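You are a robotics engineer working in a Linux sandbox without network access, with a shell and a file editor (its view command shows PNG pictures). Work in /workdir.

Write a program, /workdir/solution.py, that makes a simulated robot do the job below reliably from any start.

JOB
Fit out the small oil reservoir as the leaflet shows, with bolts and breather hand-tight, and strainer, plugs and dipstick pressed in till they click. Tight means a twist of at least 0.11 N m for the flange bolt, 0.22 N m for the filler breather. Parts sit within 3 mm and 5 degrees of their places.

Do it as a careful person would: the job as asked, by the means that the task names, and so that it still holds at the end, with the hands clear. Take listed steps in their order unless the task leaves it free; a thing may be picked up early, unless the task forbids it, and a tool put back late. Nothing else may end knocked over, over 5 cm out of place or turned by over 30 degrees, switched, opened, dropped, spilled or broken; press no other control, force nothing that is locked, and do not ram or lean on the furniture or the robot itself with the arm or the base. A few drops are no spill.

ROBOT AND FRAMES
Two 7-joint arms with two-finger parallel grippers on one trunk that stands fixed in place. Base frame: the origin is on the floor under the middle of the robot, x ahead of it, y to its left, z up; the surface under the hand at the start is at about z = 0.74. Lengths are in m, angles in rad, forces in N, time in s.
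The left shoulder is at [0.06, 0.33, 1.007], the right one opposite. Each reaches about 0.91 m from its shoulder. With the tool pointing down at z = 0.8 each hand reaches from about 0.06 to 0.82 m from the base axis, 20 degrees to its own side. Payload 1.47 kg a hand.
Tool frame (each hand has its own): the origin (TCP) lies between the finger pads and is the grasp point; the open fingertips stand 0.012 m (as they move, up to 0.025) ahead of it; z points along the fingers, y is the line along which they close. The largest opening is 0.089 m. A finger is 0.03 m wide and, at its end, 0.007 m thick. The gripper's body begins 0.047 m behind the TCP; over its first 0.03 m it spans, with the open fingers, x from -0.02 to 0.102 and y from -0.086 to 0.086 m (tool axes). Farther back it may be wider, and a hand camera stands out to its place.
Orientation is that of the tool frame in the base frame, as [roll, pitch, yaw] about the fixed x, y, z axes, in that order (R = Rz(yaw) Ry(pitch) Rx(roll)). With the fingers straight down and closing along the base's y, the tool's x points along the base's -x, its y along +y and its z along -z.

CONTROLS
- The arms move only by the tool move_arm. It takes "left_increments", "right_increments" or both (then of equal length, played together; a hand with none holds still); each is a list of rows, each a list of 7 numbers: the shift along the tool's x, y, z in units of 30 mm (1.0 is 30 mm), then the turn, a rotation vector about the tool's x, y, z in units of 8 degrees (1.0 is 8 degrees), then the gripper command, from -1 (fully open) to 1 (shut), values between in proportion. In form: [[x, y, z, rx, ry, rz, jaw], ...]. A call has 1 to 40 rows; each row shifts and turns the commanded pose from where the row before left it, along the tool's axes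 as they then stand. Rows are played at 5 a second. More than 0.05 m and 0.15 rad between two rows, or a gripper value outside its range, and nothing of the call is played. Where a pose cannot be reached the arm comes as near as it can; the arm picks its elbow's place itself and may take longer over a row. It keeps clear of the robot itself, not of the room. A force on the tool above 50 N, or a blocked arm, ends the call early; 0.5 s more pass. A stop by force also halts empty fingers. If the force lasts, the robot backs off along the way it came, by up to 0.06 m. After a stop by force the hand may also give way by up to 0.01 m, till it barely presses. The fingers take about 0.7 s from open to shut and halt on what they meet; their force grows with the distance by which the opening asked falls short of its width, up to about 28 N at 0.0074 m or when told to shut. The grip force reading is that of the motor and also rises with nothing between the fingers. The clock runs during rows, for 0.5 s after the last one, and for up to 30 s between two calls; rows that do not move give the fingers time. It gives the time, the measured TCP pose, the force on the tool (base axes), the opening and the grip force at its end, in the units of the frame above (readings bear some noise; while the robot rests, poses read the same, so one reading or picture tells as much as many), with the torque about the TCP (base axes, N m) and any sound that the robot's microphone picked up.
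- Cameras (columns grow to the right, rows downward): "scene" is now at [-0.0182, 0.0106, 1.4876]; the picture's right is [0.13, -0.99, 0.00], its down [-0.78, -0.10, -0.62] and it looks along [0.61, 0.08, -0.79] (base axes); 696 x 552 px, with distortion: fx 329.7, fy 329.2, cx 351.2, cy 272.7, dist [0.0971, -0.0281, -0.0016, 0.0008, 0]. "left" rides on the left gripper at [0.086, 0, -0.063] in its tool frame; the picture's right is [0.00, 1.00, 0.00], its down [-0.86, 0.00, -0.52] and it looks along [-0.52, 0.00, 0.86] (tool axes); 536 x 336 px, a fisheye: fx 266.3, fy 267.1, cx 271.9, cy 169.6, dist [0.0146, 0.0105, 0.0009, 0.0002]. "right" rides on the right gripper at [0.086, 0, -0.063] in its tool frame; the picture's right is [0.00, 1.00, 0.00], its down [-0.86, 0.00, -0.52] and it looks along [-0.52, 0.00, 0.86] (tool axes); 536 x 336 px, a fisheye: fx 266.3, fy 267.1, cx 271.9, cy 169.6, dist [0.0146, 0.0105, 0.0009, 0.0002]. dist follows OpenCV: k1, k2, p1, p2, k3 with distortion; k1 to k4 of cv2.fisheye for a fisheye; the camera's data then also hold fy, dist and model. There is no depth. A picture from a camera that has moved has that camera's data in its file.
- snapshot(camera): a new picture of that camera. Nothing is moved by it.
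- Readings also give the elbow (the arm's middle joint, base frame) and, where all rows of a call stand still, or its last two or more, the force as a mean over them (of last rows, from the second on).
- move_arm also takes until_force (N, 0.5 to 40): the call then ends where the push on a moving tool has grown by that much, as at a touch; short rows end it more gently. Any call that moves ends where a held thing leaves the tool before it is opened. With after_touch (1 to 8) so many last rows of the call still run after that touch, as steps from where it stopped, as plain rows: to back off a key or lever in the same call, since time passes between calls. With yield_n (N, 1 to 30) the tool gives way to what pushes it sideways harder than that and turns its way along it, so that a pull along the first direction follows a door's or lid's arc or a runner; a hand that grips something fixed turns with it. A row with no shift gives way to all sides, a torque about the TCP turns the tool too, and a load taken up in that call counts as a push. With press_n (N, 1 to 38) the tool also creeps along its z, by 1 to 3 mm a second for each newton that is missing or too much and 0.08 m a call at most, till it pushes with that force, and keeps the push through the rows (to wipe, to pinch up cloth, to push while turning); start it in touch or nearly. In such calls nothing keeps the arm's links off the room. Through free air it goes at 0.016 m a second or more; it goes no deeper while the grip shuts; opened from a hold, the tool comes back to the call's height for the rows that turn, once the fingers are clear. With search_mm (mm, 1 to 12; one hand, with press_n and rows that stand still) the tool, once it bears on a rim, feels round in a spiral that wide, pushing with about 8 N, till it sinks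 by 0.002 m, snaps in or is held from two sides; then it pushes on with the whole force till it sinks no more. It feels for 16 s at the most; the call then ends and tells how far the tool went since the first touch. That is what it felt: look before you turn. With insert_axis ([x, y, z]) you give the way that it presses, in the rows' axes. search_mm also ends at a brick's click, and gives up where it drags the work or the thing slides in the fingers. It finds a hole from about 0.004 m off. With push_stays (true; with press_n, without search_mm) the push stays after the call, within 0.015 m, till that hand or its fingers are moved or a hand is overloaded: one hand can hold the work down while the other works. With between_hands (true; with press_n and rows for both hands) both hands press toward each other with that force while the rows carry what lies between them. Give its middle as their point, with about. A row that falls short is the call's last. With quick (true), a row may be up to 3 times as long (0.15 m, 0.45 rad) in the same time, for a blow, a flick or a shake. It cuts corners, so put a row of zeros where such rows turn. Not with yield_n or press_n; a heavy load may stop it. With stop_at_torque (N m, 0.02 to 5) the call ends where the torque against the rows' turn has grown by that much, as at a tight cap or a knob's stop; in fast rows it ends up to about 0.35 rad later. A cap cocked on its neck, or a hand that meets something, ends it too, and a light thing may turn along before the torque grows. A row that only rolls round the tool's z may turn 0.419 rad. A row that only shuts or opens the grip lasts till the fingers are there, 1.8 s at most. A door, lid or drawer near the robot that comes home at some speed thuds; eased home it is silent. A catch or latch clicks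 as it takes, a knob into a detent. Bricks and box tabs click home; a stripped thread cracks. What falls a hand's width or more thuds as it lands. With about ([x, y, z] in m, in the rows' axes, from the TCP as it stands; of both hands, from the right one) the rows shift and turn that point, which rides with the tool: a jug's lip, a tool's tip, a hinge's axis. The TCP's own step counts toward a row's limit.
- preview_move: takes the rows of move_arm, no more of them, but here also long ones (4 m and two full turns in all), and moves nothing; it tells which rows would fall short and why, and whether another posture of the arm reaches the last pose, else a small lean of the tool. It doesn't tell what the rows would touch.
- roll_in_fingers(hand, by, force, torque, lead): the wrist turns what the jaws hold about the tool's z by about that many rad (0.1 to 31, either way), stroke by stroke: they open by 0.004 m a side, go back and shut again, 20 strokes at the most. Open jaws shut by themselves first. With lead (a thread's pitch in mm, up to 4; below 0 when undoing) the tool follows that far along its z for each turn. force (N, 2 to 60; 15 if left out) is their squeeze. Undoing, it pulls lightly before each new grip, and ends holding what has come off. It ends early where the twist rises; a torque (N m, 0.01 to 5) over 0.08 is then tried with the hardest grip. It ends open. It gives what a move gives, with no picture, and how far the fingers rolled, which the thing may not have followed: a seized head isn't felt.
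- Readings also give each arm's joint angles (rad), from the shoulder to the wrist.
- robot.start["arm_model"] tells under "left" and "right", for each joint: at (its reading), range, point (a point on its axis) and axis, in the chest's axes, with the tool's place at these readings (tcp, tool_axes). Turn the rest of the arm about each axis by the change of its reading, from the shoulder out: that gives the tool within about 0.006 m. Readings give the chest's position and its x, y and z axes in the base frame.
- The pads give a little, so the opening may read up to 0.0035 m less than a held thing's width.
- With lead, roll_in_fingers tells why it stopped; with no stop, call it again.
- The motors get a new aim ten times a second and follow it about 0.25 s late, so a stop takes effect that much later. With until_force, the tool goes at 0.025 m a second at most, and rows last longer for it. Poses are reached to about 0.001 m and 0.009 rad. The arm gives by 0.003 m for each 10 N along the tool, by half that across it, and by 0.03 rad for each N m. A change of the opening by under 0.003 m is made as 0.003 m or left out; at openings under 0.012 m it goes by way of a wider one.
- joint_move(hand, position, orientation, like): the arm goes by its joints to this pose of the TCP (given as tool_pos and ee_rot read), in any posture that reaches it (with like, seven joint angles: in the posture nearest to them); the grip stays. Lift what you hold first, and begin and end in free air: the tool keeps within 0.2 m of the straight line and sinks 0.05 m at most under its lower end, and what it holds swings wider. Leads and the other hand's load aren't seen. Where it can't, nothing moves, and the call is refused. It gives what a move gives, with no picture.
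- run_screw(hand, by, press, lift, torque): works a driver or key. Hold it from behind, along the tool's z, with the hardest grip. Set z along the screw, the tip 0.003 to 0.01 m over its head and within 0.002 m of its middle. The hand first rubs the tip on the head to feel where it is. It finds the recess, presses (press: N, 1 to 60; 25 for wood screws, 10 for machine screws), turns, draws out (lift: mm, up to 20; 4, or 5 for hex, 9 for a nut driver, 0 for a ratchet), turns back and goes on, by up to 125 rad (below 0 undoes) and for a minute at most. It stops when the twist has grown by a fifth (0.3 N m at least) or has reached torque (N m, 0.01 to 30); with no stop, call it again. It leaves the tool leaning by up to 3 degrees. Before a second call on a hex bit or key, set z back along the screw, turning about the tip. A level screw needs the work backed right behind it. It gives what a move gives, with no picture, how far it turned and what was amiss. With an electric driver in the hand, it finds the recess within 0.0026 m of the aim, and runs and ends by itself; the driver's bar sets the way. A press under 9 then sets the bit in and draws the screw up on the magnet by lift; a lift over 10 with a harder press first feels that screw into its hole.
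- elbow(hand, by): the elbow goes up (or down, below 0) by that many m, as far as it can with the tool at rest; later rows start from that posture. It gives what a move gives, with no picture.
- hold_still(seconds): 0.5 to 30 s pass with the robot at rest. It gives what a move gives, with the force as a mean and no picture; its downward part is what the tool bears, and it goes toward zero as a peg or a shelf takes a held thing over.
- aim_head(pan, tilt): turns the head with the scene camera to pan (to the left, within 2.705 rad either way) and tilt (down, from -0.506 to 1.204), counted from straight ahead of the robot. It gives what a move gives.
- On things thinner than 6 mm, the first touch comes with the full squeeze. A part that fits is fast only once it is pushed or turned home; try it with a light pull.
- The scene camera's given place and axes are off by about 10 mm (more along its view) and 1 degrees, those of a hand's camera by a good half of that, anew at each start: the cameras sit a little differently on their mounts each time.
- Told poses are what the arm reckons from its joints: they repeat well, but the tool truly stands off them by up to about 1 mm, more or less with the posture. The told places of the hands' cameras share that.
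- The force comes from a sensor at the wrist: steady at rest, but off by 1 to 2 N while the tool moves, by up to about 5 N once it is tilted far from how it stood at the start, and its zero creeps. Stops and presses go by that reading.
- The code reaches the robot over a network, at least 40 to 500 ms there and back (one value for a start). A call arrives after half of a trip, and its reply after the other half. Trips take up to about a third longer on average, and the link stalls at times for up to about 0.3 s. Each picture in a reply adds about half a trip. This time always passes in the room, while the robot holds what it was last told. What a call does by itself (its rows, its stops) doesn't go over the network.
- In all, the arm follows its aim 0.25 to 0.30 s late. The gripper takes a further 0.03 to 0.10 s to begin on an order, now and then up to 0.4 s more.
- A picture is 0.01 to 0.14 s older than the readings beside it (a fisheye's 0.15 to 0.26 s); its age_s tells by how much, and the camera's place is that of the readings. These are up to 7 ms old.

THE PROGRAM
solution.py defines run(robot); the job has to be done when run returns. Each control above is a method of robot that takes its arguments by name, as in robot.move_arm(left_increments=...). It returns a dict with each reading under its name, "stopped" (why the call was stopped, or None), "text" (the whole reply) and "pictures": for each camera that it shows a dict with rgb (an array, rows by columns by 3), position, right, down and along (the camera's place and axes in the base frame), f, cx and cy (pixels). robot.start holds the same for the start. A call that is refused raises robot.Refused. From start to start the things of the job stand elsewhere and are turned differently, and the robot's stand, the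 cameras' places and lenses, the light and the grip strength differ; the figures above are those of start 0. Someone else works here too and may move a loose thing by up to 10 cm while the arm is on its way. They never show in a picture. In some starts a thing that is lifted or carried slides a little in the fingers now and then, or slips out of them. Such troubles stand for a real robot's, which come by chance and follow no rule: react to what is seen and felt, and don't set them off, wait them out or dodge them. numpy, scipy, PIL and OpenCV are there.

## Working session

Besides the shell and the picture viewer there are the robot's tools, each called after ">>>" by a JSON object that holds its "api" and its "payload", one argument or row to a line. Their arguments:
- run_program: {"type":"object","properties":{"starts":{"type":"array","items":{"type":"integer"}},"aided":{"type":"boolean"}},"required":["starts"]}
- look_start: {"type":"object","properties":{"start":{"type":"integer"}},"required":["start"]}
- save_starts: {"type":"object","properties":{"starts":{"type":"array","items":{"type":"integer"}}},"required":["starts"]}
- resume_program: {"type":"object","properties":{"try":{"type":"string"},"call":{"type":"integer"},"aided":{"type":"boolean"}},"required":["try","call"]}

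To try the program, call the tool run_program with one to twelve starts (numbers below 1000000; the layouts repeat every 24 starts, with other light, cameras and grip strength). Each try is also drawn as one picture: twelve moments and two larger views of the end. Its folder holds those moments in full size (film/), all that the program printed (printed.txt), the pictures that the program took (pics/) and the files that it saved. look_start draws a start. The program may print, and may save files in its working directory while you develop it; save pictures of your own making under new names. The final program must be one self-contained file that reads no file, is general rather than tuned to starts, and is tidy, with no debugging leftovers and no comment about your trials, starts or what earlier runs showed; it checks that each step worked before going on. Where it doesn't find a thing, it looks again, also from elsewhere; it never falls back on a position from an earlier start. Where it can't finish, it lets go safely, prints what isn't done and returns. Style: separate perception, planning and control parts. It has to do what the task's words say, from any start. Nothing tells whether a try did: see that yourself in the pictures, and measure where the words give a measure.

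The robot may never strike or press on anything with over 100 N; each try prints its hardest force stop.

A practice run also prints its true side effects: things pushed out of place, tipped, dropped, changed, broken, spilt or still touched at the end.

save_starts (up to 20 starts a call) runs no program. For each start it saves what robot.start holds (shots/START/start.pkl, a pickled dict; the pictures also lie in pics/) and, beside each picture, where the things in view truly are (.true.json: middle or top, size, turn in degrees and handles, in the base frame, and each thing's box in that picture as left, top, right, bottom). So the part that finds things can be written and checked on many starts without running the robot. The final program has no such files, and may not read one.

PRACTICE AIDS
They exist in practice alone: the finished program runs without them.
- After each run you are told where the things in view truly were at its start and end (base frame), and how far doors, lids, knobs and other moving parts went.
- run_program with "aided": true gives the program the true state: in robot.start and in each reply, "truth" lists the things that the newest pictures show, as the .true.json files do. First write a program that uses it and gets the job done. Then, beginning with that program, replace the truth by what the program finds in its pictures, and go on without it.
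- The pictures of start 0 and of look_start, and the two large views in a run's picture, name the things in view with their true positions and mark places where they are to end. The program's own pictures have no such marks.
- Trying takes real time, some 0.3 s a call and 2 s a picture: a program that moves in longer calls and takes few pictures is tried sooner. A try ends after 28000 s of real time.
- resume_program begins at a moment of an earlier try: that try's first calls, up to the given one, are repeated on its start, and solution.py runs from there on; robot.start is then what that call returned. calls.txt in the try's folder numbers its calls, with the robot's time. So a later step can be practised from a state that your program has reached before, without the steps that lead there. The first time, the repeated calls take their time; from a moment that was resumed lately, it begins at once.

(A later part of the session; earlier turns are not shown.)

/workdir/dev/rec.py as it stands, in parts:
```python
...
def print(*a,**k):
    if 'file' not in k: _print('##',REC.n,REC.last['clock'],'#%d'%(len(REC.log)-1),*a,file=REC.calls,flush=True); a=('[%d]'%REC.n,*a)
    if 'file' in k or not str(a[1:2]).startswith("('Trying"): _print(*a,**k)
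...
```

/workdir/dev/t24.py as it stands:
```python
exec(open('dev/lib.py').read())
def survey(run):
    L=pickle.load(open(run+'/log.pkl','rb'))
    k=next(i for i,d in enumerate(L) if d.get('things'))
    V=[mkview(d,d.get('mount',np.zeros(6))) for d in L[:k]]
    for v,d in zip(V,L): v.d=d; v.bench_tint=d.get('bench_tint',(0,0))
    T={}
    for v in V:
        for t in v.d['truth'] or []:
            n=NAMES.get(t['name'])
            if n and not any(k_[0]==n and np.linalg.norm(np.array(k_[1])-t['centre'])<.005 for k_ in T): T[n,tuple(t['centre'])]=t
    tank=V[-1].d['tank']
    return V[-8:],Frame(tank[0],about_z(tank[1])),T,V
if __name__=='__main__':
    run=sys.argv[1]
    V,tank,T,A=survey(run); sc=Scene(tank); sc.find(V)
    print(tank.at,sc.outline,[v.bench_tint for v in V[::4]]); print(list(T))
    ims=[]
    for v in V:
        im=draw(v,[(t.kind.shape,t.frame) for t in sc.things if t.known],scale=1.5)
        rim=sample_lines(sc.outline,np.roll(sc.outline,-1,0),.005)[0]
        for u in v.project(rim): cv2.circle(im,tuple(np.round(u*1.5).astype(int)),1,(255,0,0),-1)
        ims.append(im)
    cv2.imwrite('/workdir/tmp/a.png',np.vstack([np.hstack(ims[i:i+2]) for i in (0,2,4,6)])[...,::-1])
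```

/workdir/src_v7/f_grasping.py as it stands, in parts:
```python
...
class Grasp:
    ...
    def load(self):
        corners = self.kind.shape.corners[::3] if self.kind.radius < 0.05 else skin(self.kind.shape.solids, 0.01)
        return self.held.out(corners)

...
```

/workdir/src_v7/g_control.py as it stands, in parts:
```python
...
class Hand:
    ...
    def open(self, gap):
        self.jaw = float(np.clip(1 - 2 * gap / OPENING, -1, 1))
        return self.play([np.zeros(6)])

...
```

```bash
cd /workdir && ls runs/029_start311 runs/029_start311/pics | head -80; cat runs/029_start311/printed.txt | uniq -c; cat dev/build.sh dev/rec.py dev/ed.py
```

```text
runs/029_start311:
calls.txt
film
film.png
pics
printed.txt
solution.py

runs/029_start311/pics:
000_left.json
000_left.png
000_right.json
000_right.png
000_scene.json
000_scene.png
005_scene.json
005_scene.png
009_left.json
009_left.png
013_left.json
013_left.png
016_left.json
016_left.png
018_left.json
018_left.png
037_right.json
037_right.png
040_right.json
040_right.png
043_right.json
043_right.png
045_right.json
045_right.png
063_left.json
063_left.png
066_left.json
066_left.png
070_left.json
070_left.png
074_left.json
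074_left.png
083_right.json
083_right.png
086_right.json
086_right.png
090_right.json
090_right.png
093_right.json
093_right.png
102_left.json
102_left.png
104_left.json
104_left.png
108_left.json
108_left.png
122_left.json
122_left.png
126_left.json
126_left.png
130_left.json
130_left.png
138_left.json
138_left.png
155_left.json
155_left.png
158_left.json
158_left.png
162_left.json
162_left.png
171_left.json
171_left.png
179_left.json
179_left.png
186_right.json
186_right.png
189_right.json
189_right.png
195_right.json
195_right.png
204_right.json
     27 Trying again: the bolt is not where it was.
      1 Giving up: too many tries have failed.
      1 Not fitted: bolt, screen, breather, blue plug, red plug, dipstick.
#!/bin/bash
# build.sh [extra file] ; "final" leaves the recorder and the notes out
cd /workdir
if [ "$1" = final ]; then cat src/*.py | grep -v '^ *note(' > solution.py
elif [ -n "$1" ]; then cat src/*.py $1 dev/rec.py > solution.py
else cat src/*.py dev/rec.py > solution.py; fi
python3 -c "import ast;ast.parse(open('/workdir/solution.py').read())"; wc -l solution.py


# ---------------------------------------------------------------- development recorder
import pickle as _pickle, time as _time
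CAP=2600
class _Enough(BaseException): pass
class _Recorder:
    def __init__(s,robot):
        s._r=robot; s.start=robot.start; s.Refused=robot.Refused; s.log=[]; s.last=robot.start; s.n=0; s.calls=open('trace.txt','w'); s.tag=''; s.truth=[]
    def held(s,r,h):
        if not r.get('truth') or r[h+'_finger_gap']>.06: return ''
        F=Frame(np.array(r[h+'_tool_pos']),Rotation.from_euler('xyz',r[h+'_ee_rot']).as_matrix())
        T=[t for t in r['truth'] if _NAMES.get(t['name'])==s.part]
        if not T: return ''
        t=min(T,key=lambda t:np.linalg.norm(t['centre']-F.at))
        return 'PART %s %s %s tilt %s'%(s.part,t['centre'],np.round(F.into(np.array(t['centre']))*1e3,1).tolist(),t.get('tilt'))
    part=''
    def __getattr__(s,name):
        def f(**k):
            s.n+=1
            try: r=getattr(s._r,name)(**k)
            except s.Refused as e:
                print(s.n,name,'REFUSED',e,file=s.calls,flush=True); raise
            if name=='snapshot':
                c=k['camera']; s.log.append(dict(pic={**r['pictures'][c],'rgb':cv2.imencode('.png',r['pictures'][c]['rgb'])[1]},cam=c,tag=s.tag,truth=r.get('truth'),state={a:b for a,b in s.last.items() if a not in('pictures','truth','arm_model','text')},n=s.n))
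                print(s.n,'snapshot',c,'#%d'%(len(s.log)-1),s.tag,file=s.calls,flush=True)
            else:
                s.last=r
                if r['clock']>CAP: raise _Enough()
                h=k.get('hand') or ('left' if 'left_increments' in k else 'right')
                o={a:(round(b,3) if isinstance(b,float) else b) for a,b in k.items() if 'increments' not in a and a not in('hand','like','position','orientation','insert_axis')}
                x={a:str(b)[:70 if a=='stopped' else 160] for a,b in r.items() if b is not None and not a.startswith(('stopped in','left_','right_','chest','head','pictures','truth','text','clock','stops so')) and 'joints allow' not in a}
                print(s.n,r['clock'],name[:5],h[0],len(k.get(h+'_increments',[])),o or '',r[h+'_tool_pos'],r[h+'_ee_rot'],'F',r[h+'_wrist_force'],'T',r[h+'_torque'],'g',r[h+'_finger_gap'],'q',np.round(r[h+'_joint angles'],1).tolist(),x or '',s.held(r,h),file=s.calls,flush=True)
            return r
        return f
_NAMES={'suction strainer':'strainer','cork gasket':'gasket','cover plate':'cover','flange bolt':'bolt','filler screen':'screen','filler breather':'breather','blue port plug':'blue plug','red port plug':'red plug','dipstick':'dipstick','dipstick stand':'dipstick stand','bolt holder':'holder'}
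def note(*a,truth=None):
    out=[x if isinstance(x,(str,bool)) else np.round(np.array(x,float),3 if np.ndim(x)==0 else 2 if np.abs(x).max()<1 else 1).tolist() for x in a]
    if truth and REC.log and REC.log[-1]['truth']:
        T=[t for t in REC.log[-1]['truth'] if _NAMES.get(t['name'])==truth[0].name]
        if T:
            t=min(T,key=lambda t:np.linalg.norm(t['centre']-truth[1].at)); out+=['err',np.round((truth[1].at-t['centre'])*1e3,1).tolist(),'tilt %.0f/%d'%(truth[1].tilt/DEG,t['tilt'])]
    print('##',REC.n,REC.last['clock'],'#%d'%(len(REC.log)-1),*out,file=REC.calls,flush=True)
_print=print
def print(*a,**k):
    if 'file' not in k: _print('##',REC.n,REC.last['clock'],'#%d'%(len(REC.log)-1),*a,file=REC.calls,flush=True); a=('[%d]'%REC.n,*a)
    if 'file' in k or not str(a[1:2]).startswith("('Trying"): _print(*a,**k)
_Fitter=Fitter
class Fitter(_Fitter):
    def __init__(s,r): global FIT; FIT=s; super().__init__(r)
    def pick(s,hand,thing,move,views):
        REC.part=thing.kind.name; super().pick(hand,thing,move,views); g=hand.grasp; REC.tag='gripped'; hand.look(); REC.log[-1]['held']=(g.kind.name,g.held.at,g.held.axes); REC.tag=''
        note('gripped',g.held.at*1e3,g.lean/DEG)
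    def check_grasp(s,hand):
        g=hand.grasp
        try: return super().check_grasp(hand)
        finally: REC.log[-1]['held']=(g.kind.name,g.held.at,g.held.axes)
_look=Hand.look
def _look2(s):
    v=_look(s); REC.log[-1].update(mount=s.mount,bench_tint=s.bench_tint,tank=s.tank and (s.tank.at,s.tank.yaw),things=[(t.kind.name,t.frame.at,t.frame.axes,t.known) for t in FIT.scene.things if t.frame is not None]); return v
Hand.look=_look2
_run=run
def run(robot):
    global REC
    REC=_Recorder(robot); t=_time.process_time()
    try: _run(REC)
    except _Enough: print('CUT OFF')
    finally:
        _pickle.dump(REC.log,open('log.pkl','wb')); print('cpu',round(_time.process_time()-t),'pictures',len(REC.log))
def sub(p,a,b):
    s=open(p).read(); assert s.count(a)==1,(p,a,s.count(a)); open(p,'w').write(s.replace(a,b))
def cut(p,a,z,b):
    s=open(p).read(); assert s.count(a)==1,(p,a,s.count(a)); i=s.index(a); j=s.index(z,i+1) if z else len(s); open(p,'w').write(s[:i]+b+s[j:])
A,B,C,D,E_,F,G,H=['/workdir/src/'+n+'.py' for n in 'a_geometry b_shapes c_perception d_finding e_planning f_grasping g_control h_job'.split()]
R='/workdir/dev/rec.py'
```

```bash
cd /workdir && tail -75 runs/029_start311/calls.txt | cut -c1-200; ls runs/029_start311/pics | tail -40; cat src/g_control.py
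```

```text
440 896.1 s move_arm
441 899.3 s move_arm
442 900.4 s move_arm
443 901.4 s move_arm
444 902.6 s move_arm
445 908.1 s move_arm
446 909.5 s move_arm
447 912.7 s move_arm
448 913.8 s move_arm
449 914.8 s move_arm
450 915.8 s move_arm
451 921.2 s move_arm
452 922.7 s move_arm
453 925.9 s move_arm
454 926.9 s move_arm
455 928.0 s move_arm
456 929.0 s move_arm
457 934.4 s move_arm
458 935.9 s move_arm
459 939.1 s move_arm
460 940.1 s move_arm
461 941.1 s move_arm
462 942.4 s move_arm
463 951.0 s move_arm
464 952.8 s move_arm
465 954.2 s move_arm
466 957.5 s move_arm
467 958.5 s move_arm
468 959.5 s move_arm
469 960.5 s move_arm
470 969.2 s move_arm
471 971.0 s move_arm
472 972.5 s move_arm
473 976.3 s move_arm
474 977.3 s move_arm
475 978.4 s move_arm
476 979.4 s move_arm
477 988.0 s move_arm
478 992.9 s move_arm
479 993.9 s move_arm
480 994.9 s move_arm
481 995.9 s move_arm
482 997.0 s move_arm
483 998.0 s move_arm
484 1000.0 s move_arm
485 1001.1 s move_arm
486 1005.1 s move_arm
487 1006.9 s joint_move
488 1008.1 s move_arm
489 1009.0 s move_arm
490 1009.8 s move_arm
491 1010.7 s move_arm
492 1011.5 s move_arm
493 1012.4 s move_arm
494 1013.2 s move_arm
495 1014.1 s move_arm
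496 1014.9 s move_arm
497 1015.8 s move_arm
498 1016.6 s move_arm
499 1017.5 s move_arm
500 1018.4 s move_arm
501 1019.2 s move_arm
502 1020.1 s move_arm
503 1020.9 s move_arm
504 1021.8 s move_arm
505 1022.6 s move_arm
506 1023.5 s move_arm
507 1024.3 s move_arm
508 1025.2 s move_arm
509 1026.1 s move_arm
510 1026.9 s move_arm
511 1027.8 s move_arm
512 1028.6 s move_arm
513 1029.5 s move_arm
514 1030.3 s move_arm
218_right.json
218_right.png
221_right.json
221_right.png
224_right.json
224_right.png
239_left.json
239_left.png
240_right.json
240_right.png
253_left.json
253_left.png
261_left.json
261_left.png
265_left.json
265_left.png
392_right.json
392_right.png
394_right.json
394_right.png
397_right.json
397_right.png
406_right.json
406_right.png
416_right.json
416_right.png
420_right.json
420_right.png
461_right.json
461_right.png
463_right.json
463_right.png
466_right.json
466_right.png
475_right.json
475_right.png
483_right.json
483_right.png
487_right.json
487_right.png

# ======================================================================================
# Control
# ======================================================================================

class Hand:
    """One arm with its gripper, wrist sensor and camera."""

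    def __init__(self, link, name):
        self.link, self.name, self.arm = link, name, Arm(name, link.reading)
        self.jaw = -1.0
        self.mount = np.zeros(6)        # the camera's mounting error
        self.bench_tint = (0, 0)        # the bench's colour to this camera
        self.tank = None                # where this hand finds the reservoir
        self.thing = self.grasp = None  # what it holds, and how
        self.home = np.r_[self.arm.shoulder[:2] + [0.2, 0.22 * self.arm.side], 1.1, self.arm.side * 48 * DEG, 0, 0]

    def read(self, key):
        return np.array(self.link.reading[f"{self.name}_{key}"])

    @property
    def tool(self):
        return Frame(self.read("tool_pos"), Rotation.from_euler("xyz", self.read("ee_rot")).as_matrix())

    @property
    def gap(self):
        return float(self.read("finger_gap"))

    @property
    def pose(self):
        """The tool's pose, its heading counted the way round that the wrist has really turned."""
        pose = pose_of(self.tool)
        swing, wrist = self.arm.swing(pose), -self.arm.sense * self.read("joint angles")[6]
        if abs(swing) > 100 * DEG and abs(wrist) > 1:
            swing = wrist + wrap(swing - wrist)
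        pose[3] = self.arm.outward(pose) + swing
        return pose

    @property
    def parked(self):
        return self.miss(self.home) < 0.01

    @property
    def cloud(self):
        hand = hand_cloud(round(self.gap / MM))
        return np.vstack([hand, self.grasp.load]) if self.thing else hand

    def play(self, rows, **options):
        """Play rows of shifts (m) and turns (rad) in tool axes."""
        rows = [[*(row[:3] / 0.03).tolist(), *(row[3:] / (8 * DEG)).tolist(), self.jaw] for row in np.array(rows, float)]
        for first in range(0, len(rows), 40):
            reply = self.link.call("move_arm", **{f"{self.name}_increments": rows[first:first + 40]}, **options)
            if reply["stopped"]:
                break
        if self.thing and self.gap < 1.5 * MM:
            raise Trouble(f"the {self.let_go().kind.name} has slipped out of the fingers")
        return reply

    def follow(self, poses, step=0.045, swing=0.14, **options):
        """Go through these poses, starting and ending gently, by at most `step` and `swing` a row."""
        poses = np.vstack([self.pose, poses])
        poses[:, 3] = np.unwrap(poses[:, 3])
        change = np.diff(poses, axis=0)
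        effort = np.r_[0, np.cumsum(1e-9 + np.maximum(np.linalg.norm(change[:, :3], axis=1) / step,
                                                      np.linalg.norm(change[:, 3:], axis=1) / swing))]
        pace = np.ones(int(np.ceil(effort[-1] + 0.5)))
        if len(pace) > 2:
            pace = np.r_[0.35, 0.75, pace[2:], 0.75, 0.35]
        marks = np.cumsum(pace) * effort[-1] / pace.sum()
        frames = [self.tool, *map(tool_frame, np.array([np.interp(marks, effort, column) for column in poses.T]).T)]
        steps = [a.inverse() @ b for a, b in zip(frames, frames[1:])]
        return self.play([*(np.r_[s.at, rotvec_of(s.axes)] for s in steps), np.zeros(6)], **options)

    def miss(self, pose):
        """How far the fingers are from where this pose puts them."""
        probes = np.array([[0, 0, 0.02], [0.03, 0, 0.02]])
        return np.linalg.norm(self.tool.out(probes) - tool_frame(pose).out(probes), axis=1).max()

    def glide(self, poses, **options):
        """Follow the poses through free air, and make sure of arriving."""
        poses = np.atleast_2d(poses)
        if self.thing:
            options = {"step": 0.03, "swing": 0.12, **options}
        reply = self.follow(poses, **options)
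        if reply["stopped"] or self.miss(poses[-1]) > 8 * MM:
            raise Trouble(f"the {self.name} arm did not get there: {reply['stopped'] or 'it fell short'}")

    def settle(self, pose):
        for _ in range(3):
            if self.miss(pose) < 0.8 * MM:
                break
            self.glide(pose)

    def travel(self, goal, terrain):
        """Rise, cross over the terrain and come down at the goal, warily where things stand close to it."""
        up, across, down = plan_route(self.arm, terrain, self.pose, goal, self.cloud)
        if np.ptp(up[:, 2]) > 2 * MM:
            self.glide(up, **{"step": 0.01} if len(up) > 2 else {})
        self.glide(across)
        if np.ptp(down[:, 2]) > 1 * MM:
            self.glide(down[1:], step=5 * MM, until_force=6)

    def let_go(self):
        """Take the held thing to be left where it is now, and return it."""
        thing, self.thing = self.thing, None
        thing.frame = self.tool @ self.grasp.held
        return thing

    def open(self, gap):
        self.jaw = float(np.clip(1 - 2 * gap / OPENING, -1, 1))
        return self.play([np.zeros(6)])

    def shut(self):
        self.jaw = 1.0
        return self.play([np.zeros(6)])

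    def grip(self, grip):
        """Shut the jaws. Tells whether what they hold is as wide as this grip."""
        self.shut()
        return grip.width - grip.give < self.gap < grip.widest + 1.5 * MM

    def touch(self, pose, force=3):
        """Go slowly toward this pose until something bears. Tells whether it did."""
        return bool(self.follow([pose], step=3 * MM, until_force=force)["stopped"])

    def push_down(self, force, rows, **options):
        down = (self.tool.axes.T @ -UP).tolist()
        self.play([np.zeros(6)] * rows, press_n=force, insert_axis=down, **options)

    def ease_off(self):
        self.push_down(2, 8, yield_n=1)

    def feel_in(self):
        """Feel round for the hole that the held part has missed."""
        self.push_down(8, 3, search_mm=4)
        self.ease_off()

    def press_home(self):
        """Push down harder and harder, giving way sideways, until something clicks."""
        for force in (15, 22, 28, 33, 38):
            if not self.link.clicked:
                self.push_down(force, 8, yield_n=1)
        self.ease_off()

    def swivel(self, point, angle, lead=0, pace=0.14, **options):
        """Turn about the plumb line through this point, rising by `lead` for each turn."""
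        count, tool = int(abs(angle) / pace) + 1, self.tool
        step = Frame(point + UP * lead * angle / count / (2 * np.pi), about_z(angle / count)) @ Frame(-point)
        step = tool.inverse() @ step @ tool
        return self.play([np.r_[step.at, rotvec_of(step.axes)]] * count + [np.zeros(6)], **options)

    def twist(self, point):
        """The torque on the tool about the plumb line through this point."""
        return (self.read("torque") + np.cross(self.tool.at - point, self.read("wrist_force")))[2]

    def unwind(self, pose):
        """Go by the joints to this pose in free air, with the elbow up and the wrist unwound."""
        orientation = Rotation.from_matrix(tool_axes(pose)).as_euler("xyz")
        self.link.call("joint_move", hand=self.name, position=pose[:3].tolist(), orientation=orientation.tolist(),
                       like=self.arm.solve(pose[None])[0][0].tolist())

    def look(self):
        picture = self.link.call("snapshot", camera=self.name)["pictures"][self.name]
        return View(picture, self.tool, self.gap, self.mount, self.bench_tint)


class Link:
    """The robot, with its latest readings."""

    def __init__(self, robot):
        self.robot, self.reading = robot, robot.start
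        self.clicked = False        # whether a click has been heard since this was last cleared

    def call(self, control, **arguments):
        try:
            reply = getattr(self.robot, control)(**arguments)
        except self.robot.Refused as refusal:
            raise Trouble(f"{control} was refused: {refusal}") from refusal
        self.clicked |= any(word in str(reply.get("heard")) for word in ("snap", "click"))
        if "clock" in reply:
            self.reading = reply
        return reply
```

```bash
cd /workdir && cat src/c_perception.py; cat dev/base.py dev/t51.py
```

```text
# ======================================================================================
# Perception
# ======================================================================================

CHANCE_EDGE = 0.25      # an outline with less support than this speaks against a placement
ROUGH_RADIUS = 22       # in pixels, to which a thing's picture is shrunk to find out how it rests
CLIPPED = 248           # the level from which a colour channel may be overexposed


class View:
    """One picture, with the camera's place and the things that stand in the camera's way."""
    BINS = 8

    def __init__(self, picture, tool=None, gap=OPENING, mount=np.zeros(6), bench_tint=(0, 0)):
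        self.rgb, self.lens, self.tool, self.bench_tint = picture["rgb"], picture, tool, bench_tint
        axes = np.c_[picture["right"], picture["down"], picture["along"]]
        self.told = Frame(np.array(picture["position"], float), Rotation.from_matrix(axes).as_matrix())
        self.fingers = [] if tool is None else [(fingers(round(gap / MM)), tool)]
        self.size = np.array(self.rgb.shape[1::-1])
        self.image = cv2.GaussianBlur(np.log(self.rgb.astype(np.float32) + 24), (0, 0), 0.6)
        self.likenesses = {}
        self.tank = None        # where this view alone shows the reservoir
        self.mount(mount)

    def mount(self, error):
        """Correct the camera's told place by a shift and a turn in its own axes."""
        self.camera = self.told @ Frame(error[:3], turn(error[3:]))
        self.silhouettes = {}

    def shrunk(self, scale):
        """The same view with fewer pixels: fine texture is gone, and edges are met from further off."""
        lens = self.lens
        view = View({**lens, "rgb": cv2.resize(self.rgb, None, fx=scale, fy=scale, interpolation=cv2.INTER_AREA),
                     **{key: lens[key] * scale for key in ("f", "fy")},
                     **{key: (lens[key] + 0.5) * scale - 0.5 for key in ("cx", "cy")}})
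        view.camera, view.fingers = self.camera, self.fingers
        return view

    def pixel_at(self, point):
        """The size of a pixel at this point."""
        return np.linalg.norm(self.camera.at - point) / self.lens["f"]

    def project(self, points):
        x, y, z = np.moveaxis(self.camera.into(points), -1, 0)
        k = self.lens["dist"]
        if len(k) == 4:
            off_axis = np.hypot(x, y) + 1e-12
            angle = np.arctan2(off_axis, z)
            scale = angle * np.polyval([*k[::-1], 1], angle ** 2) / off_axis
            u, v = x * scale, y * scale
        else:
            x, y = np.clip([x, y] / np.maximum(z, 1e-3), -1.6, 1.6)
            r2 = x * x + y * y
            scale = 1 + r2 * (k[0] + r2 * (k[1] + r2 * k[4]))
            u = x * scale + 2 * k[2] * x * y + k[3] * (r2 + 2 * x * x)
            v = y * scale + 2 * k[3] * x * y + k[2] * (r2 + 2 * y * y)
        return np.stack([self.lens["f"] * u + self.lens["cx"], self.lens["fy"] * v + self.lens["cy"]], -1)

    def in_picture(self, pixels):
        centred = np.abs(pixels - (self.size - 1) / 2)
        return (centred < self.size / 2 - 4).all(-1) & (centred.sum(-1) < 0.448 * self.size.sum())

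    def silhouette(self, shape, frame):
        """The pixels that this thing covers."""
        if (shape, frame) not in self.silhouettes:
            mask = np.zeros(self.size[::-1], np.uint8)
            for faces in (frame.out(faces) for solid in shape.solids for faces in solid.faces()):
                ahead = (self.camera.into(faces)[..., 2] > 0).any(1)
                for face in np.round(self.project(faces[ahead]).clip(-4000, 4000)).astype(np.int32):
                    cv2.fillPoly(mask, [face], 1)
            self.silhouettes[shape, frame] = mask
        return self.silhouettes[shape, frame]

    def shows(self, points, screens=()):
        """The points' pixels, and which are in plain view; `screens` are (shape, frame) pairs."""
        pixels = self.project(points)
        shown = self.in_picture(pixels)
        u, v = np.where(shown[:, None], pixels + 0.5, 0).astype(int).T
        for shape, frame in [*self.fingers, *screens]:
            behind = shown & (self.silhouette(shape, frame)[v, u] > 0)
            if behind.any():
                shown[behind] = ~shape.hides(frame.into(points[behind]), frame.into(self.camera.at))
        return pixels, shown

    def sample(self, image, pixels):
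        pixels = pixels.astype(np.float32)
        return cv2.remap(image, pixels[..., 0], pixels[..., 1], cv2.INTER_LINEAR, borderMode=cv2.BORDER_REPLICATE)

    @cached_property
    def tints(self):
        """Each pixel's colour regardless of brightness: red against blue, and both against green.

        Where glare on the wood overexposes green or red, they are made up from the other channels.
        """
        red, green, blue = np.moveaxis(cv2.GaussianBlur(np.log(self.rgb.astype(np.float32) + 8), (0, 0), 0.7), 2, 0)
        red_lead, green_lead = np.float32([[0.5, 0.5], [0.5, -0.5]]) @ np.float32(self.bench_tint)
        top = np.log(CLIPPED + 8)
        green = np.where((green > top) & (blue < top - 0.1), np.maximum(green, blue + green_lead), green)
        red = np.where(red > top, np.maximum(red, green + red_lead + 0.65 * (green - blue - green_lead)), red)
        return np.dstack([red - blue, red + blue - 2 * green])

    def likeness(self, tint):
        """How much each pixel differs from the bench in the way of this tint, from 0 to 1."""
        if tint not in self.likenesses:
            axes = np.array([tint, [-tint[1], tint[0]]]) / np.dot(tint, tint)
            along, across = np.moveaxis((self.tints - self.bench_tint) @ axes.T, 2, 0)
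            self.likenesses[tint] = np.float32((along / 0.8).clip(0, 1) * (3 - along).clip(0, 1)
                                               * np.exp(-(across / (0.12 + 0.25 * along.clip(0))) ** 2))
        return self.likenesses[tint]

    @cached_property
    def edges(self):
        """For each of BINS directions, how clear an edge across it is at each pixel (0 to 1)."""
        gx, gy = (cv2.Sobel(self.image, -1, *order, scale=1 / 8) for order in ((1, 0), (0, 1)))
        slopes = [np.sqrt(((np.cos(a) * gx + np.sin(a) * gy) ** 2).mean(2), dtype=np.float32)
                  for a in np.arange(self.BINS) * np.pi / self.BINS]
        clear = [np.maximum(slope - 0.9 * slopes[i - self.BINS // 2] - 0.008, 0) for i, slope in enumerate(slopes)]
        return np.array([cv2.GaussianBlur(c / (c + 0.025), (0, 0), 0.7) for c in clear])


@dataclass
class Trace:
    """A shape's outline as it should show in one view."""
    points: np.ndarray      # base frame
    pixels: np.ndarray
    normals: np.ndarray     # in the picture, across the edge
    lengths: np.ndarray     # pixels of edge that each point stands for
    slopes: np.ndarray      # pixels for each metre of shift, (n, 2, 3)


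def trace(view, shape, frame, screens=()):
    points, directions, lengths = shape.outline(frame.into(view.camera.at))
    points, directions = frame.out(points), directions @ frame.axes.T
    pixels, shown = view.shows(points, screens)
    points, directions, lengths, pixels = points[shown], directions[shown], lengths[shown], pixels[shown]
    slopes = (view.project(points[:, None] + 1e-5 * np.eye(3)) - pixels[:, None]).transpose(0, 2, 1) / 1e-5
    along = (slopes @ directions[..., None])[..., 0]
    return Trace(points, pixels, unit(along[:, ::-1] * [1, -1]), lengths * np.linalg.norm(along, axis=1), slopes)


def edge_support(view, outline, shifts=np.zeros((1, 3))):
    """For each shift of the shape, the pixels of its outline that lie on a clear edge."""
    moved = outline.pixels[..., None] + outline.slopes @ shifts.T
    u, v = (np.clip(moved[:, i] + 0.5, 0, view.size[i] - 1).astype(np.int32) for i in (0, 1))
    bins = np.round(bearing(outline.normals) * view.BINS / np.pi).astype(int) % view.BINS
    return outline.lengths @ view.edges[bins[:, None], v, u]


def share_seen(views, shape, frame, screens=()):
    """How much of the shape's outline the pictures bear out, from 0 to 1."""
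    outlines = [trace(view, shape, frame, screens) for view in views]
    return (sum(edge_support(view, outline)[0] for view, outline in zip(views, outlines))
            / max(sum(outline.lengths.sum() for outline in outlines), 20))


def search(views, shape, frames, shifts, screens=()):
    """The best score and placement among these frames, each tried at all these small shifts."""
    scores = np.zeros((len(frames), len(shifts)))
    for i, frame in enumerate(frames):
        for view in views:
            outline = trace(view, shape, frame, screens)
            scores[i] += edge_support(view, outline, shifts) - CHANCE_EDGE * outline.lengths.sum()
    i, j = np.unravel_index(scores.argmax(), scores.shape)
    return scores[i, j], frames[i].moved(shifts[j])


def edge_offsets(view, outline, reach):
    """How far the picture's edge lies from each outline point, and how much to trust that."""
    steps = np.arange(-reach - 1, reach + 1.01, 0.5)
    across = outline.pixels[:, None] + steps[:, None] * outline.normals[:, None]
    along = (outline.normals[:, ::-1] * [1, -1])[:, None]
    profile = sum(view.sample(view.image, across + k * along) for k in (-1, 0, 1)) / 3
    slope = np.sqrt(((profile[:, 2:] - profile[:, :-2]) ** 2).mean(2))
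    before, here, after, steps = slope[:, :-2], slope[:, 1:-1], slope[:, 2:], steps[2:-2]
    merit = np.where((here >= before) & (here >= after), here / (here + 0.05), 0)
    pick = (merit / (1 + 0.5 * (steps / reach) ** 2)).argmax(1)
    before, here, after, merit = (a[np.arange(len(pick)), pick] for a in (before, here, after, merit))
    offsets = steps[pick] + 0.25 * (before - after) / np.minimum(before - 2 * here + after, -1e-6)
    return offsets, np.where(here > 0.015, merit, 0) * np.minimum(outline.lengths, 3)


def fit(views, shape, frame, freedoms, screens=(), reaches=(3, 2.5, 2, 1.5, 1.5)):
    """Move the shape onto the pictures' edges.

    Each row of `freedoms` is a shift and a turn (base axes) that it is about as likely to be off by.
    """
    total = np.zeros(len(freedoms))
    for reach in reaches:
        rows, offsets, weights = [], [], []
        for view in views:
            outline = trace(view, shape, frame, screens)
            if len(outline.points) > 5:
                pull = (outline.normals[:, None] @ outline.slopes)[:, 0]
                rows.append(np.c_[pull, np.cross(outline.points - frame.at, pull)] @ freedoms.T)
                found = edge_offsets(view, outline, reach)
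                offsets.append(found[0])
                weights.append(found[1])
        if not rows:
            break
        rows, offsets, weights = np.vstack(rows), np.concatenate(offsets), np.concatenate(weights)
        step = np.zeros(len(freedoms))
        for _ in range(4):
            trust = 0.3 * weights / (1 + ((offsets - rows @ step) / (0.4 * reach)) ** 2)
            step = np.linalg.solve((rows.T * trust) @ rows + np.eye(len(step)), rows.T @ (trust * offsets) - total)
        total += step
        frame = frame.moved(*np.split(step @ freedoms, 2))
    return frame


def find_tank(view, bench):
    """The reservoir's rough place in the scene picture: a bright flange round a dark opening."""
    step = 2 * MM
    x, y = np.meshgrid(span(-0.08, 0.08, step), span(-0.13, 0.13, step), indexing="ij")
    pattern = np.where((np.abs(x) < 0.066) & (np.abs(y) < 0.062), 1.0, 0.3) * (np.hypot(x, y) > 0.042)
    xs, ys = span(0.2, 0.95, step), span(-0.5, 0.5, step)
    plane = grid(xs, ys, [bench + BENCH_BELOW_FLANGE]).reshape(len(xs), len(ys), 3)
    blue = view.sample(view.rgb[..., 2].astype(np.float32), view.project(plane))
    match = cv2.matchTemplate(blue, pattern.astype(np.float32), cv2.TM_CCOEFF_NORMED)
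    i, j = np.unravel_index(np.argmax(match), match.shape)
    return Frame(plane[i + len(x) // 2, j + x.shape[1] // 2]), match[i, j]


def tank_in_view(view, guess, reach):
    """The reservoir's place as this one view alone shows it, and the share of its edges found."""
    tiles, ray = grid(*[span(-reach, reach, 0.02)] * 2, [0]), unit(guess.at - view.camera.at)
    frames = [guess.moved(tile, UP * yaw * DEG) for tile in tiles for yaw in span(-6, 6, 2)]
    shifts = grid(*[span(-0.011, 0.011, 2 * MM)] * 2, span(-0.016, 0.016, 4 * MM)) @ np.array([[1, 0, 0], [0, 1, 0], ray])
    frame = search([view], TANK, frames, shifts)[1]
    frame = fit([view], TANK, frame, np.diag([0.01] * 3 + [0.002, 0.002, 0.02]), reaches=(6, 5, 4))
    frame = fit([view], TANK, frame, np.diag([0.01] * 3 + [0.02] * 3))
    return frame, share_seen([view], TANK, frame)


def calibrate(views, guess, height_doubt):
    """The camera's mounting error and the reservoir's place that best explain these views of it."""
    points = TANK.samples[0][::8]
    seen = [view.project(view.tank.out(points)) for view in views]
    doubts = np.array([0.005] * 3 + [0.012] * 3 + [0.05, 0.05, height_doubt, 0.2])
    views = [copy(view) for view in views]

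    def misfit(x):
        tank = Frame(guess.at + x[6:9], about_z(x[9]))
        for view in views:
            view.mount(x[:6])
        errors = [(view.project(tank.out(points)) - pixels).ravel() for view, pixels in zip(views, seen)]
        return np.r_[np.concatenate(errors) * 0.4, x / doubts]

    best = least_squares(misfit, np.zeros(10), x_scale=1e-3).x
    return best[:6], Frame(guess.at + best[6:9], about_z(best[9]))
import numpy as np, pickle, cv2
from scipy.spatial.transform import Rotation as Rot
DOWN=np.diag([-1.,1,-1])
def Rz(a): return Rot.from_rotvec([0,0,a]).as_matrix()
def Ry(a): return Rot.from_rotvec([0,a,0]).as_matrix()
def Rx(a): return Rot.from_rotvec([a,0,0]).as_matrix()
def tool(yaw,pitch=0,roll=0): return Rz(yaw)@DOWN@Ry(pitch)@Rx(roll)
class Kin:
    def __init__(s,m,chest):
        s.at=np.array(m['at']); s.rng=np.array(m['range']); s.pt=np.array(m['point'])+chest; s.ax=np.array(m['axis']); s.ax/=np.linalg.norm(s.ax,axis=1)[:,None]
        s.tcp=np.array(m['tcp'])+chest; s.R0=Rot.from_matrix(np.array(m['tool_axes']).T).as_matrix()
    def fk(s,q):
        R=np.eye(3); t=np.zeros(3); P=[];A=[]
        Rs=Rot.from_rotvec(s.ax*(q-s.at)[:,None]).as_matrix()
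        for i in range(7):
            P.append(R@s.pt[i]+t); A.append(R@s.ax[i])
            t=t+R@(s.pt[i]-Rs[i]@s.pt[i]); R=R@Rs[i]
        return R@s.tcp+t,R@s.R0,np.array(P),np.array(A)
class Bot:
    def __init__(s,robot):
        s.r=robot; s.last=robot.start; s.jaw={'left':-1,'right':-1}; s.log=[]; s.n=0
    def call(s,name,**k):
        s.n+=1
        r=getattr(s.r,name)(**k)
        if 'clock' in r: s.last=r
        if r.get('stopped'): print('  call',s.n,name,'stopped:',r['stopped'].split('; the commanded')[0])
        return r
    def pose(s,h): return np.array(s.last[h+'_tool_pos']),Rot.from_euler('xyz',s.last[h+'_ee_rot']).as_matrix()
    def q(s,h): return np.array(s.last[h+'_joint angles'])
    def rows(s,h,p,R,step=0.04,turn=0.13):
        p0,R0=s.pose(h); w=Rot.from_matrix(R0.T@R).as_rotvec()
        n=int(max(1,np.ceil(np.linalg.norm(p-p0)/step),np.ceil(np.linalg.norm(w)/turn)))
        out=[]
        for i in range(n):
            Ri=R0@Rot.from_rotvec(w*i/n).as_matrix()
            out.append([*(Ri.T@(p-p0)/n/0.03),*(w/n/np.radians(8)),s.jaw[h]])
        return [[float(v) for v in r] for r in out]
    def line(s,h,p,R=None,step=0.04,**k):
        if R is None: R=s.pose(h)[1]
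        rows=s.rows(h,np.array(p,float),R,step)
        for i in range(0,len(rows),40):
            r=s.call('move_arm',**{h+'_increments':rows[i:i+40]},**k)
            if r['stopped']: break
        return r
    def jm(s,h,p,R,like=None):
        k={} if like is None else {'like':[float(v) for v in like]}
        return s.call('joint_move',hand=h,position=[float(v) for v in p],orientation=[float(v) for v in Rot.from_matrix(R).as_euler('xyz')],**k)
    def grip(s,h,gap):
        s.jaw[h]=float(np.clip(1-2*gap/0.0887,-1,1))
        return s.call('move_arm',**{h+'_increments':[[0,0,0,0,0,0,s.jaw[h]]]})
    def snap(s,h,tag=''):
        r=s.call('snapshot',camera=h)
        d=dict(pic=r['pictures'][h],cam=h,tag=tag,truth=r.get('truth'),state={k:v for k,v in s.last.items() if k not in('pictures','truth')},n=s.n)
        s.log.append(d); return d
    def save(s): pickle.dump(s.log,open('log.pkl','wb'))
    def show(s,h,tag=''):
        r=s.last; print(s.n,tag,r['clock'],r[h+'_tool_pos'],r[h+'_ee_rot'],'F',r[h+'_wrist_force'],'T',r[h+'_torque'],'gap',r[h+'_finger_gap'],r[h+'_finger_force'],'q',r[h+'_joint angles'],{k:v for k,v in r.items() if v is not None and not k.startswith(('stopped','left_','right_','chest','head','pictures','truth','text','clock')) and 'joints allow' not in k},flush=True)
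CAMP=np.array([0.086,0,-0.063]); CAMD=np.array([-0.518,0,0.855])
def view(target,dist,yaw,pitch=0):
    R=tool(yaw,pitch); return np.array(target)-R@(CAMP+CAMD*dist),R
def ik(K,p,R,q0,rest=None,it=120):
    q=np.array(q0,float)
    for i in range(it):
        pp,RR,P,A=K.fk(q); e=np.r_[p-pp,.3*Rot.from_matrix(R@RR.T).as_rotvec()]
        J=np.r_[np.cross(A,pp-P).T,.3*A.T]; Ji=J.T@np.linalg.inv(J@J.T+1e-4*np.eye(6)); dq=Ji@e
        if rest is not None and i<it-20: dq+=(np.eye(7)-Ji@J)@(np.array([0,0,1,0,.1,0,0])*(rest-q))*.4
        m=np.abs(dq).max(); q=np.clip(q+dq*min(1,.3/max(m,1e-9)),K.rng[:,0]+.03,K.rng[:,1]-.03)
        if m<1e-4: break
    return q,np.linalg.norm(e)
def posture(K,h,p,R):
    sy=K.pt[0][1]; sg=K.ax[0][2]; az=np.arctan2(p[1]-sy,p[0]-.06); best=None
    for j7 in(0,-2.2,2.2):
        q,e=ik(K,p,R,[sg*az,0,0,1.9,0,1.1,j7],np.zeros(7)); c=e*1000+abs(q[2])+.3*abs(q[4])
        if best is None or c<best[0]: best=(c,q,e)
    return best[1],best[2]
def jgo(b,h,p,R):
    K=Kin(b.r.start['arm_model'][h] if 'arm_model' in b.r.start else pickle.load(open('/workdir/shots/2/start.pkl','rb'))['arm_model'][h],np.array([0,0,1.007]))
    q,e=posture(K,h,np.array(p,float),R)
    if e>1e-3: print('ik err',e)
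    r=b.jm(h,p,R,q); print('   like',np.round(q,2),'got',b.q(h)); return r
def tip(g): return .0122+np.sqrt(.055**2-(g/2-.0089)**2)-.04204
def down(b,h,d,f=4,step=.01,**k):
    p,R=b.pose(h); r=b.line(h,p-[0,0,d],R,step=step,until_force=f,**k); b.show(h,'down'); return r
def up(b,h,d): p,R=b.pose(h); return b.line(h,p+[0,0,d],R)
def press(b,h,n,rows=5,**k):
    r=b.call('move_arm',**{h+'_increments':[[0,0,0,0,0,0,b.jaw[h]]]*rows},press_n=n,**k); b.show(h,'press'); return r
def exact(b,h,p,R,step=.04):
    b.line(h,p,R,step); b.line(h,p,R)
def truth(b,name,src=None): return [t for t in (src or pickle.load(open('/workdir/tmp/truth2.pkl','rb'))) if t['name']==name]
TK=np.array([.4700,-.0095,0])
# planning coverage for parts that fell beside or on the reservoir
import sys
args=sys.argv[1:]; sys.argv=sys.argv[:1]
exec(open('dev/t47.py').read())
def case(seed,where,names):
    rng=np.random.default_rng(seed)
    lay=rng.integers(24); sc=true_scene(lay); kind=KN[names[rng.integers(len(names))]]
    for stp in LEAFLET_STEPS:
        if any(s.kind is kind for s in stp): seats=[s for s in stp if s.kind is kind]; break
        for s in stp:
            t=[t for t in sc.all(s.kind) if not t.seat][0]; t.frame=sc.tank@Frame(s.home); t.seat=s; t.known=True
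    T=[t for t in sc.all(kind) if t.known]; th=T[rng.integers(len(T))]; ter=terrain_of(sc,th)
    for _ in range(2000):
        tilt=kind.tilts[rng.integers(1,len(kind.tilts))] if len(kind.tilts)>1 and (rng.random()<.85 or kind in(DIPSTICK,BOLT)) else 0
        F=resting(replace(kind,lift=0),[tilt],7*DEG); f=F[rng.integers(len(F))]
        p=sc.tank.out(np.r_[rng.uniform(-1,1,2)*([.088,.135]+np.array(0 if where=='top' else kind.radius+.035)),0])
        h=ter.height(f.moved(np.r_[p[:2],0]).out(kind.shape.surface),0)
        if where=='top' and np.ptp(h)<.001 and h.min()>sc.z+.1: f=f.moved(np.r_[p[:2],h.max()-.0008]); break
        if where!='top' and (h<sc.z+.002).all(): f=f.moved(np.r_[p[:2],sc.z]); break
    else: return None
    th.frame=f; return lay,sc,th,seats[rng.integers(len(seats))]
NAMES_=['strainer','bolt','bolt','bolt','bolt','screen','breather','blue plug','red plug','dipstick','gasket','cover']
if __name__=='__main__' and len(args)>2:
  for seed in range(int(args[0]),int(args[0])+int(args[1])):
    c=case(seed,args[2],args[3:] or NAMES_)
    if not c: continue
    lay,sc,th,s=c; f=th.frame; t0=time.time(); O=[]
    for k in range(3):
        o,fr=trip(sc,th,s,min(arms,key=lambda a:a.distance(th.frame.at))); O.append(o)
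        if fr is None or 'seat' in o: break
        th.frame=fr
    print('ok ' if 'seat' in O[-1] else 'BAD',seed,lay,th.kind.name,np.round(sc.tank.into(f.at)[:2]*1e3),np.round(f.at[:2],3),'tilt %d az %d'%(f.tilt/DEG,bearing(f.axis)/DEG),'%.0fs'%(time.time()-t0),' > '.join(O),flush=True)
```

```bash
cd /workdir && python3 - <<'E'
import json,glob
for f in glob.glob('shots/23/pics/*scene.true.json')+glob.glob('shots/23/*scene.true.json'):
    d=json.load(open(f))
    for t in (d if isinstance(d,list) else d.get('things',d)): print({k:v for k,v in t.items() if k in('name','centre','tilt','turn')})
E
cat dev/t47.py; cat dev/t28.py; cat runs/029_start311/pics/063_left.json; grep -c snapshot runs/029_start311/calls.txt
```

```text
{'name': 'cork gasket', 'centre': [0.706, 0.261, 0.755], 'tilt': 0}
{'name': 'cover plate', 'centre': [0.514, 0.083, 0.753], 'tilt': 0}
{'name': 'filler screen', 'centre': [0.463, -0.338, 0.758], 'tilt': 0}
{'name': 'suction strainer', 'centre': [0.557, 0.239, 0.761], 'tilt': 90}
{'name': 'flange bolt', 'centre': [0.753, -0.212, 0.764], 'tilt': 0}
{'name': 'flange bolt', 'centre': [0.472, -0.407, 0.752], 'tilt': 0}
{'name': 'flange bolt', 'centre': [0.453, -0.255, 0.752], 'tilt': 180}
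{'name': 'flange bolt', 'centre': [0.637, -0.358, 0.752], 'tilt': 0}
{'name': 'filler breather', 'centre': [0.516, -0.155, 0.763], 'tilt': 0}
{'name': 'red port plug', 'centre': [0.59, -0.459, 0.752], 'tilt': 0}
{'name': 'blue port plug', 'centre': [0.726, -0.442, 0.752], 'tilt': 0}
{'name': 'dipstick', 'centre': [0.71, -0.295, 0.808], 'tilt': 0}
# plan whole jobs on true layouts and check the routes
exec(open('dev/lib.py').read())
cv2.setNumThreads(1)
LAY=pickle.load(open('tmp/layouts.pkl','rb'))
st=pickle.load(open('/workdir/shots/0/start.pkl','rb')); arms=[Arm(n,st) for n in('left','right')]
def home(a): return np.r_[a.shoulder[:2]+[0.2,0.22*a.side],1.1,a.side*48*DEG,0,0]
def true_scene(lay):
    (at,yaw),T=LAY[lay]; sc=Scene(Frame(at,about_z(yaw)))
    for t in T:
        k=KINDS.get(NAMES.get(t['name'])); free=[x for x in sc.all(k) if not x.known]
        if free: sc.record(free[0],true_frame(t))
    return sc
def norm(a,p): p=p.copy(); p[3]=a.outward(p)+a.swing(p); return p
def misses(a,ter,p,q,cloud):
    R=plan_route(a,ter,norm(a,p),q,cloud); n=sum(int(np.isinf(a.solve(r)[1]).sum()) for r in R)
    return ('!%d'%n if n else '')+('^' if len(R[0])>2 or len(R[2])>2 else '')
def trip(sc,th,seat_,arm):
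    o=''; ter=terrain_of(sc); p=home(arm); eyes=[]
    for _ in range(2):
        v=plan_view(arm,ter,p,th.frame.out(th.kind.anchor),.16,35*DEG,eyes,terrain_of(sc,th))
        if v is None: o+='noview '; continue
        o+=misses(arm,ter,p,v,hand_cloud(89)); p=v; eyes.append(tool_frame(v).out(CAMERA_AT))
    pl=plan_trip(arms,sc,th,seat_)
    if pl is None: return o+'NONE',None
    m=pl.pick; a=m.arm; ter2=terrain_of(sc,th)
    o+='%s%d(%.1f)'%(a.name[0],round(m.pose[4]/DEG),m.cost)+misses(a,ter,p if a is arm else home(a),raised(m.pose,.05),hand_cloud(round((m.grasp.grip.width+m.slack)/MM)))
    p=raised(m.pose,.1 if th.kind is DIPSTICK else .04); g=m.grasp; cl=lambda g:np.vstack([hand_cloud(round(g.grip.width/MM)),g.load])
    if pl.handover:
        h=pl.handover; o+=' H%.1f@%.2f y%.2f h%.2f l%d/%d'%(h.cost,ter.inset(h.giving[None,:3])[0],h.giving[1],h.giving[2]-.74,h.giving[4]/DEG,h.taking[4]/DEG)+misses(a,ter2,p,backed(h.giving,APPROACH),cl(g)); a=pl.put.arm; g=h.grasp; p=backed(h.taking,APPROACH); o+=misses(a,ter2,home(a),p,hand_cloud(50))
    if pl.seat is seat_:
        o+=' seat%d(%.1f)'%(round(pl.put.pose[4]/DEG),pl.put.cost)+misses(a,ter2,p,raised(pl.put.pose,seat_.clear+.012),cl(g)); return o,sc.tank@Frame(seat_.home)
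    q=pl.put.pose if pl.put else plan_set_down(a,sc,ter2,g,p[:3])
    if q is None: return o+' NOSETDOWN',None
    return o+(' spot%d(%.1f)@%.2f,%.2f'%(round(q[4]/DEG),pl.put.cost,ter.inset(q[None,:3])[0],np.linalg.norm((q-m.pose)[:2])) if pl.put else ' SHIFT')+misses(a,ter2,p,raised(q,.02),cl(g)),tool_frame(q)@g.held
if __name__=='__main__' and len(sys.argv)>1:
  for lay in map(int,sys.argv[1:]):
    sc=true_scene(lay); line=[]; t0=time.time()
    for stp in LEAFLET_STEPS:
        for _ in range(3*len(stp)):
            seats=[s for s in stp if not any(t.seat is s for t in sc.things)]
            ch=pairings(arms,sc,seats) if seats else []
            if not ch: break
            th,s,arm=ch[0]; o,fr=trip(sc,th,s,arm)
            if any(w in o for w in('!','^','NO','SHIFT','spot','noview','H')) or float(o.split('(')[1][:3])>1.5: line.append(th.kind.name+' '+o)
            if fr is None: th.known=False; continue
            th.frame=fr
            if 'seat' in o: th.seat=s
    print(lay,'%.0fs'%(time.time()-t0),'left %d'%sum(1 for t in sc.things if not t.seat and t.kind.grips),' | '.join(line),flush=True)
# survey test, with optional overexposure
__name__='x'; exec(open('dev/t24.py').read())
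def expose(V,lvl):
    for h in('left','right'):
        W=[v for v in V if v.d['cam']==h]
        if not W: continue
        tank=Frame(W[-1].d['tank'][0],about_z(W[-1].d['tank'][1]))
        if lvl:
            pts=tank.out(grid(span(-0.22,0.22,0.01),span(-0.45,0.45,0.01),[-BENCH_BELOW_FLANGE])); C=[]
            for v in W[-4:]:
                px,sh=v.shows(pts,[(TANK,tank)]); C.append(v.sample(v.rgb,px[None])[0,sh])
            g=lvl/np.median(np.vstack(C)[:,0])
            for v in W:
                v.d['pic']['rgb']=np.uint8((v.rgb*g).clip(0,255)); d=v.d; v.__init__(d['pic'],v.tool,d['state'][h+'_finger_gap'],W[-1].d['mount']); v.d=d
        else:
            for v in W: v.mount(W[-1].d['mount'])
        bt=bench_tint(W[:4],tank)
        for v in W: v.bench_tint=bt; v.__dict__.pop('tints',None)
def score(sc,T):
    out=[]
    for t in sc.things:
        n=t.kind.name.replace('dipstick stand','stand')
        if not t.known: out.append('no '+n); continue
        c=[x for (m,_),x in T.items() if m==n]
        x=min(c,key=lambda x:np.linalg.norm(x['centre']-t.frame.at)); e=(t.frame.at-x['centre'])*1e3
        if np.linalg.norm(e)>6: out.append('%s %s'%(n,np.round(e).astype(int).tolist()))
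    return out
if sys.argv[0].endswith('t28.py'):
  lvl=int(sys.argv[1])
  for run in sys.argv[2:]:
    t0=time.time(); V,tank,T,A=survey(run); V=A[9:17]; expose(A[1:17],lvl); sc=Scene(tank); sc.find(V)
    print(run[-3:],'%.0fs'%(time.time()-t0),score(sc,T),flush=True)
{"position": [0.5707, -0.0088, 1.0478], "right": [-0.5521, -0.8338, 0.0001], "down": [-0.8013, 0.5306, 0.2763], "along": [-0.2303, 0.1524, -0.9611], "f": 266.3, "cx": 271.9, "cy": 169.6, "fy": 267.1, "dist": [0.0146, 0.0105, 0.0009, 0.0002], "model": "fisheye", "age_s": 0.214}54
```

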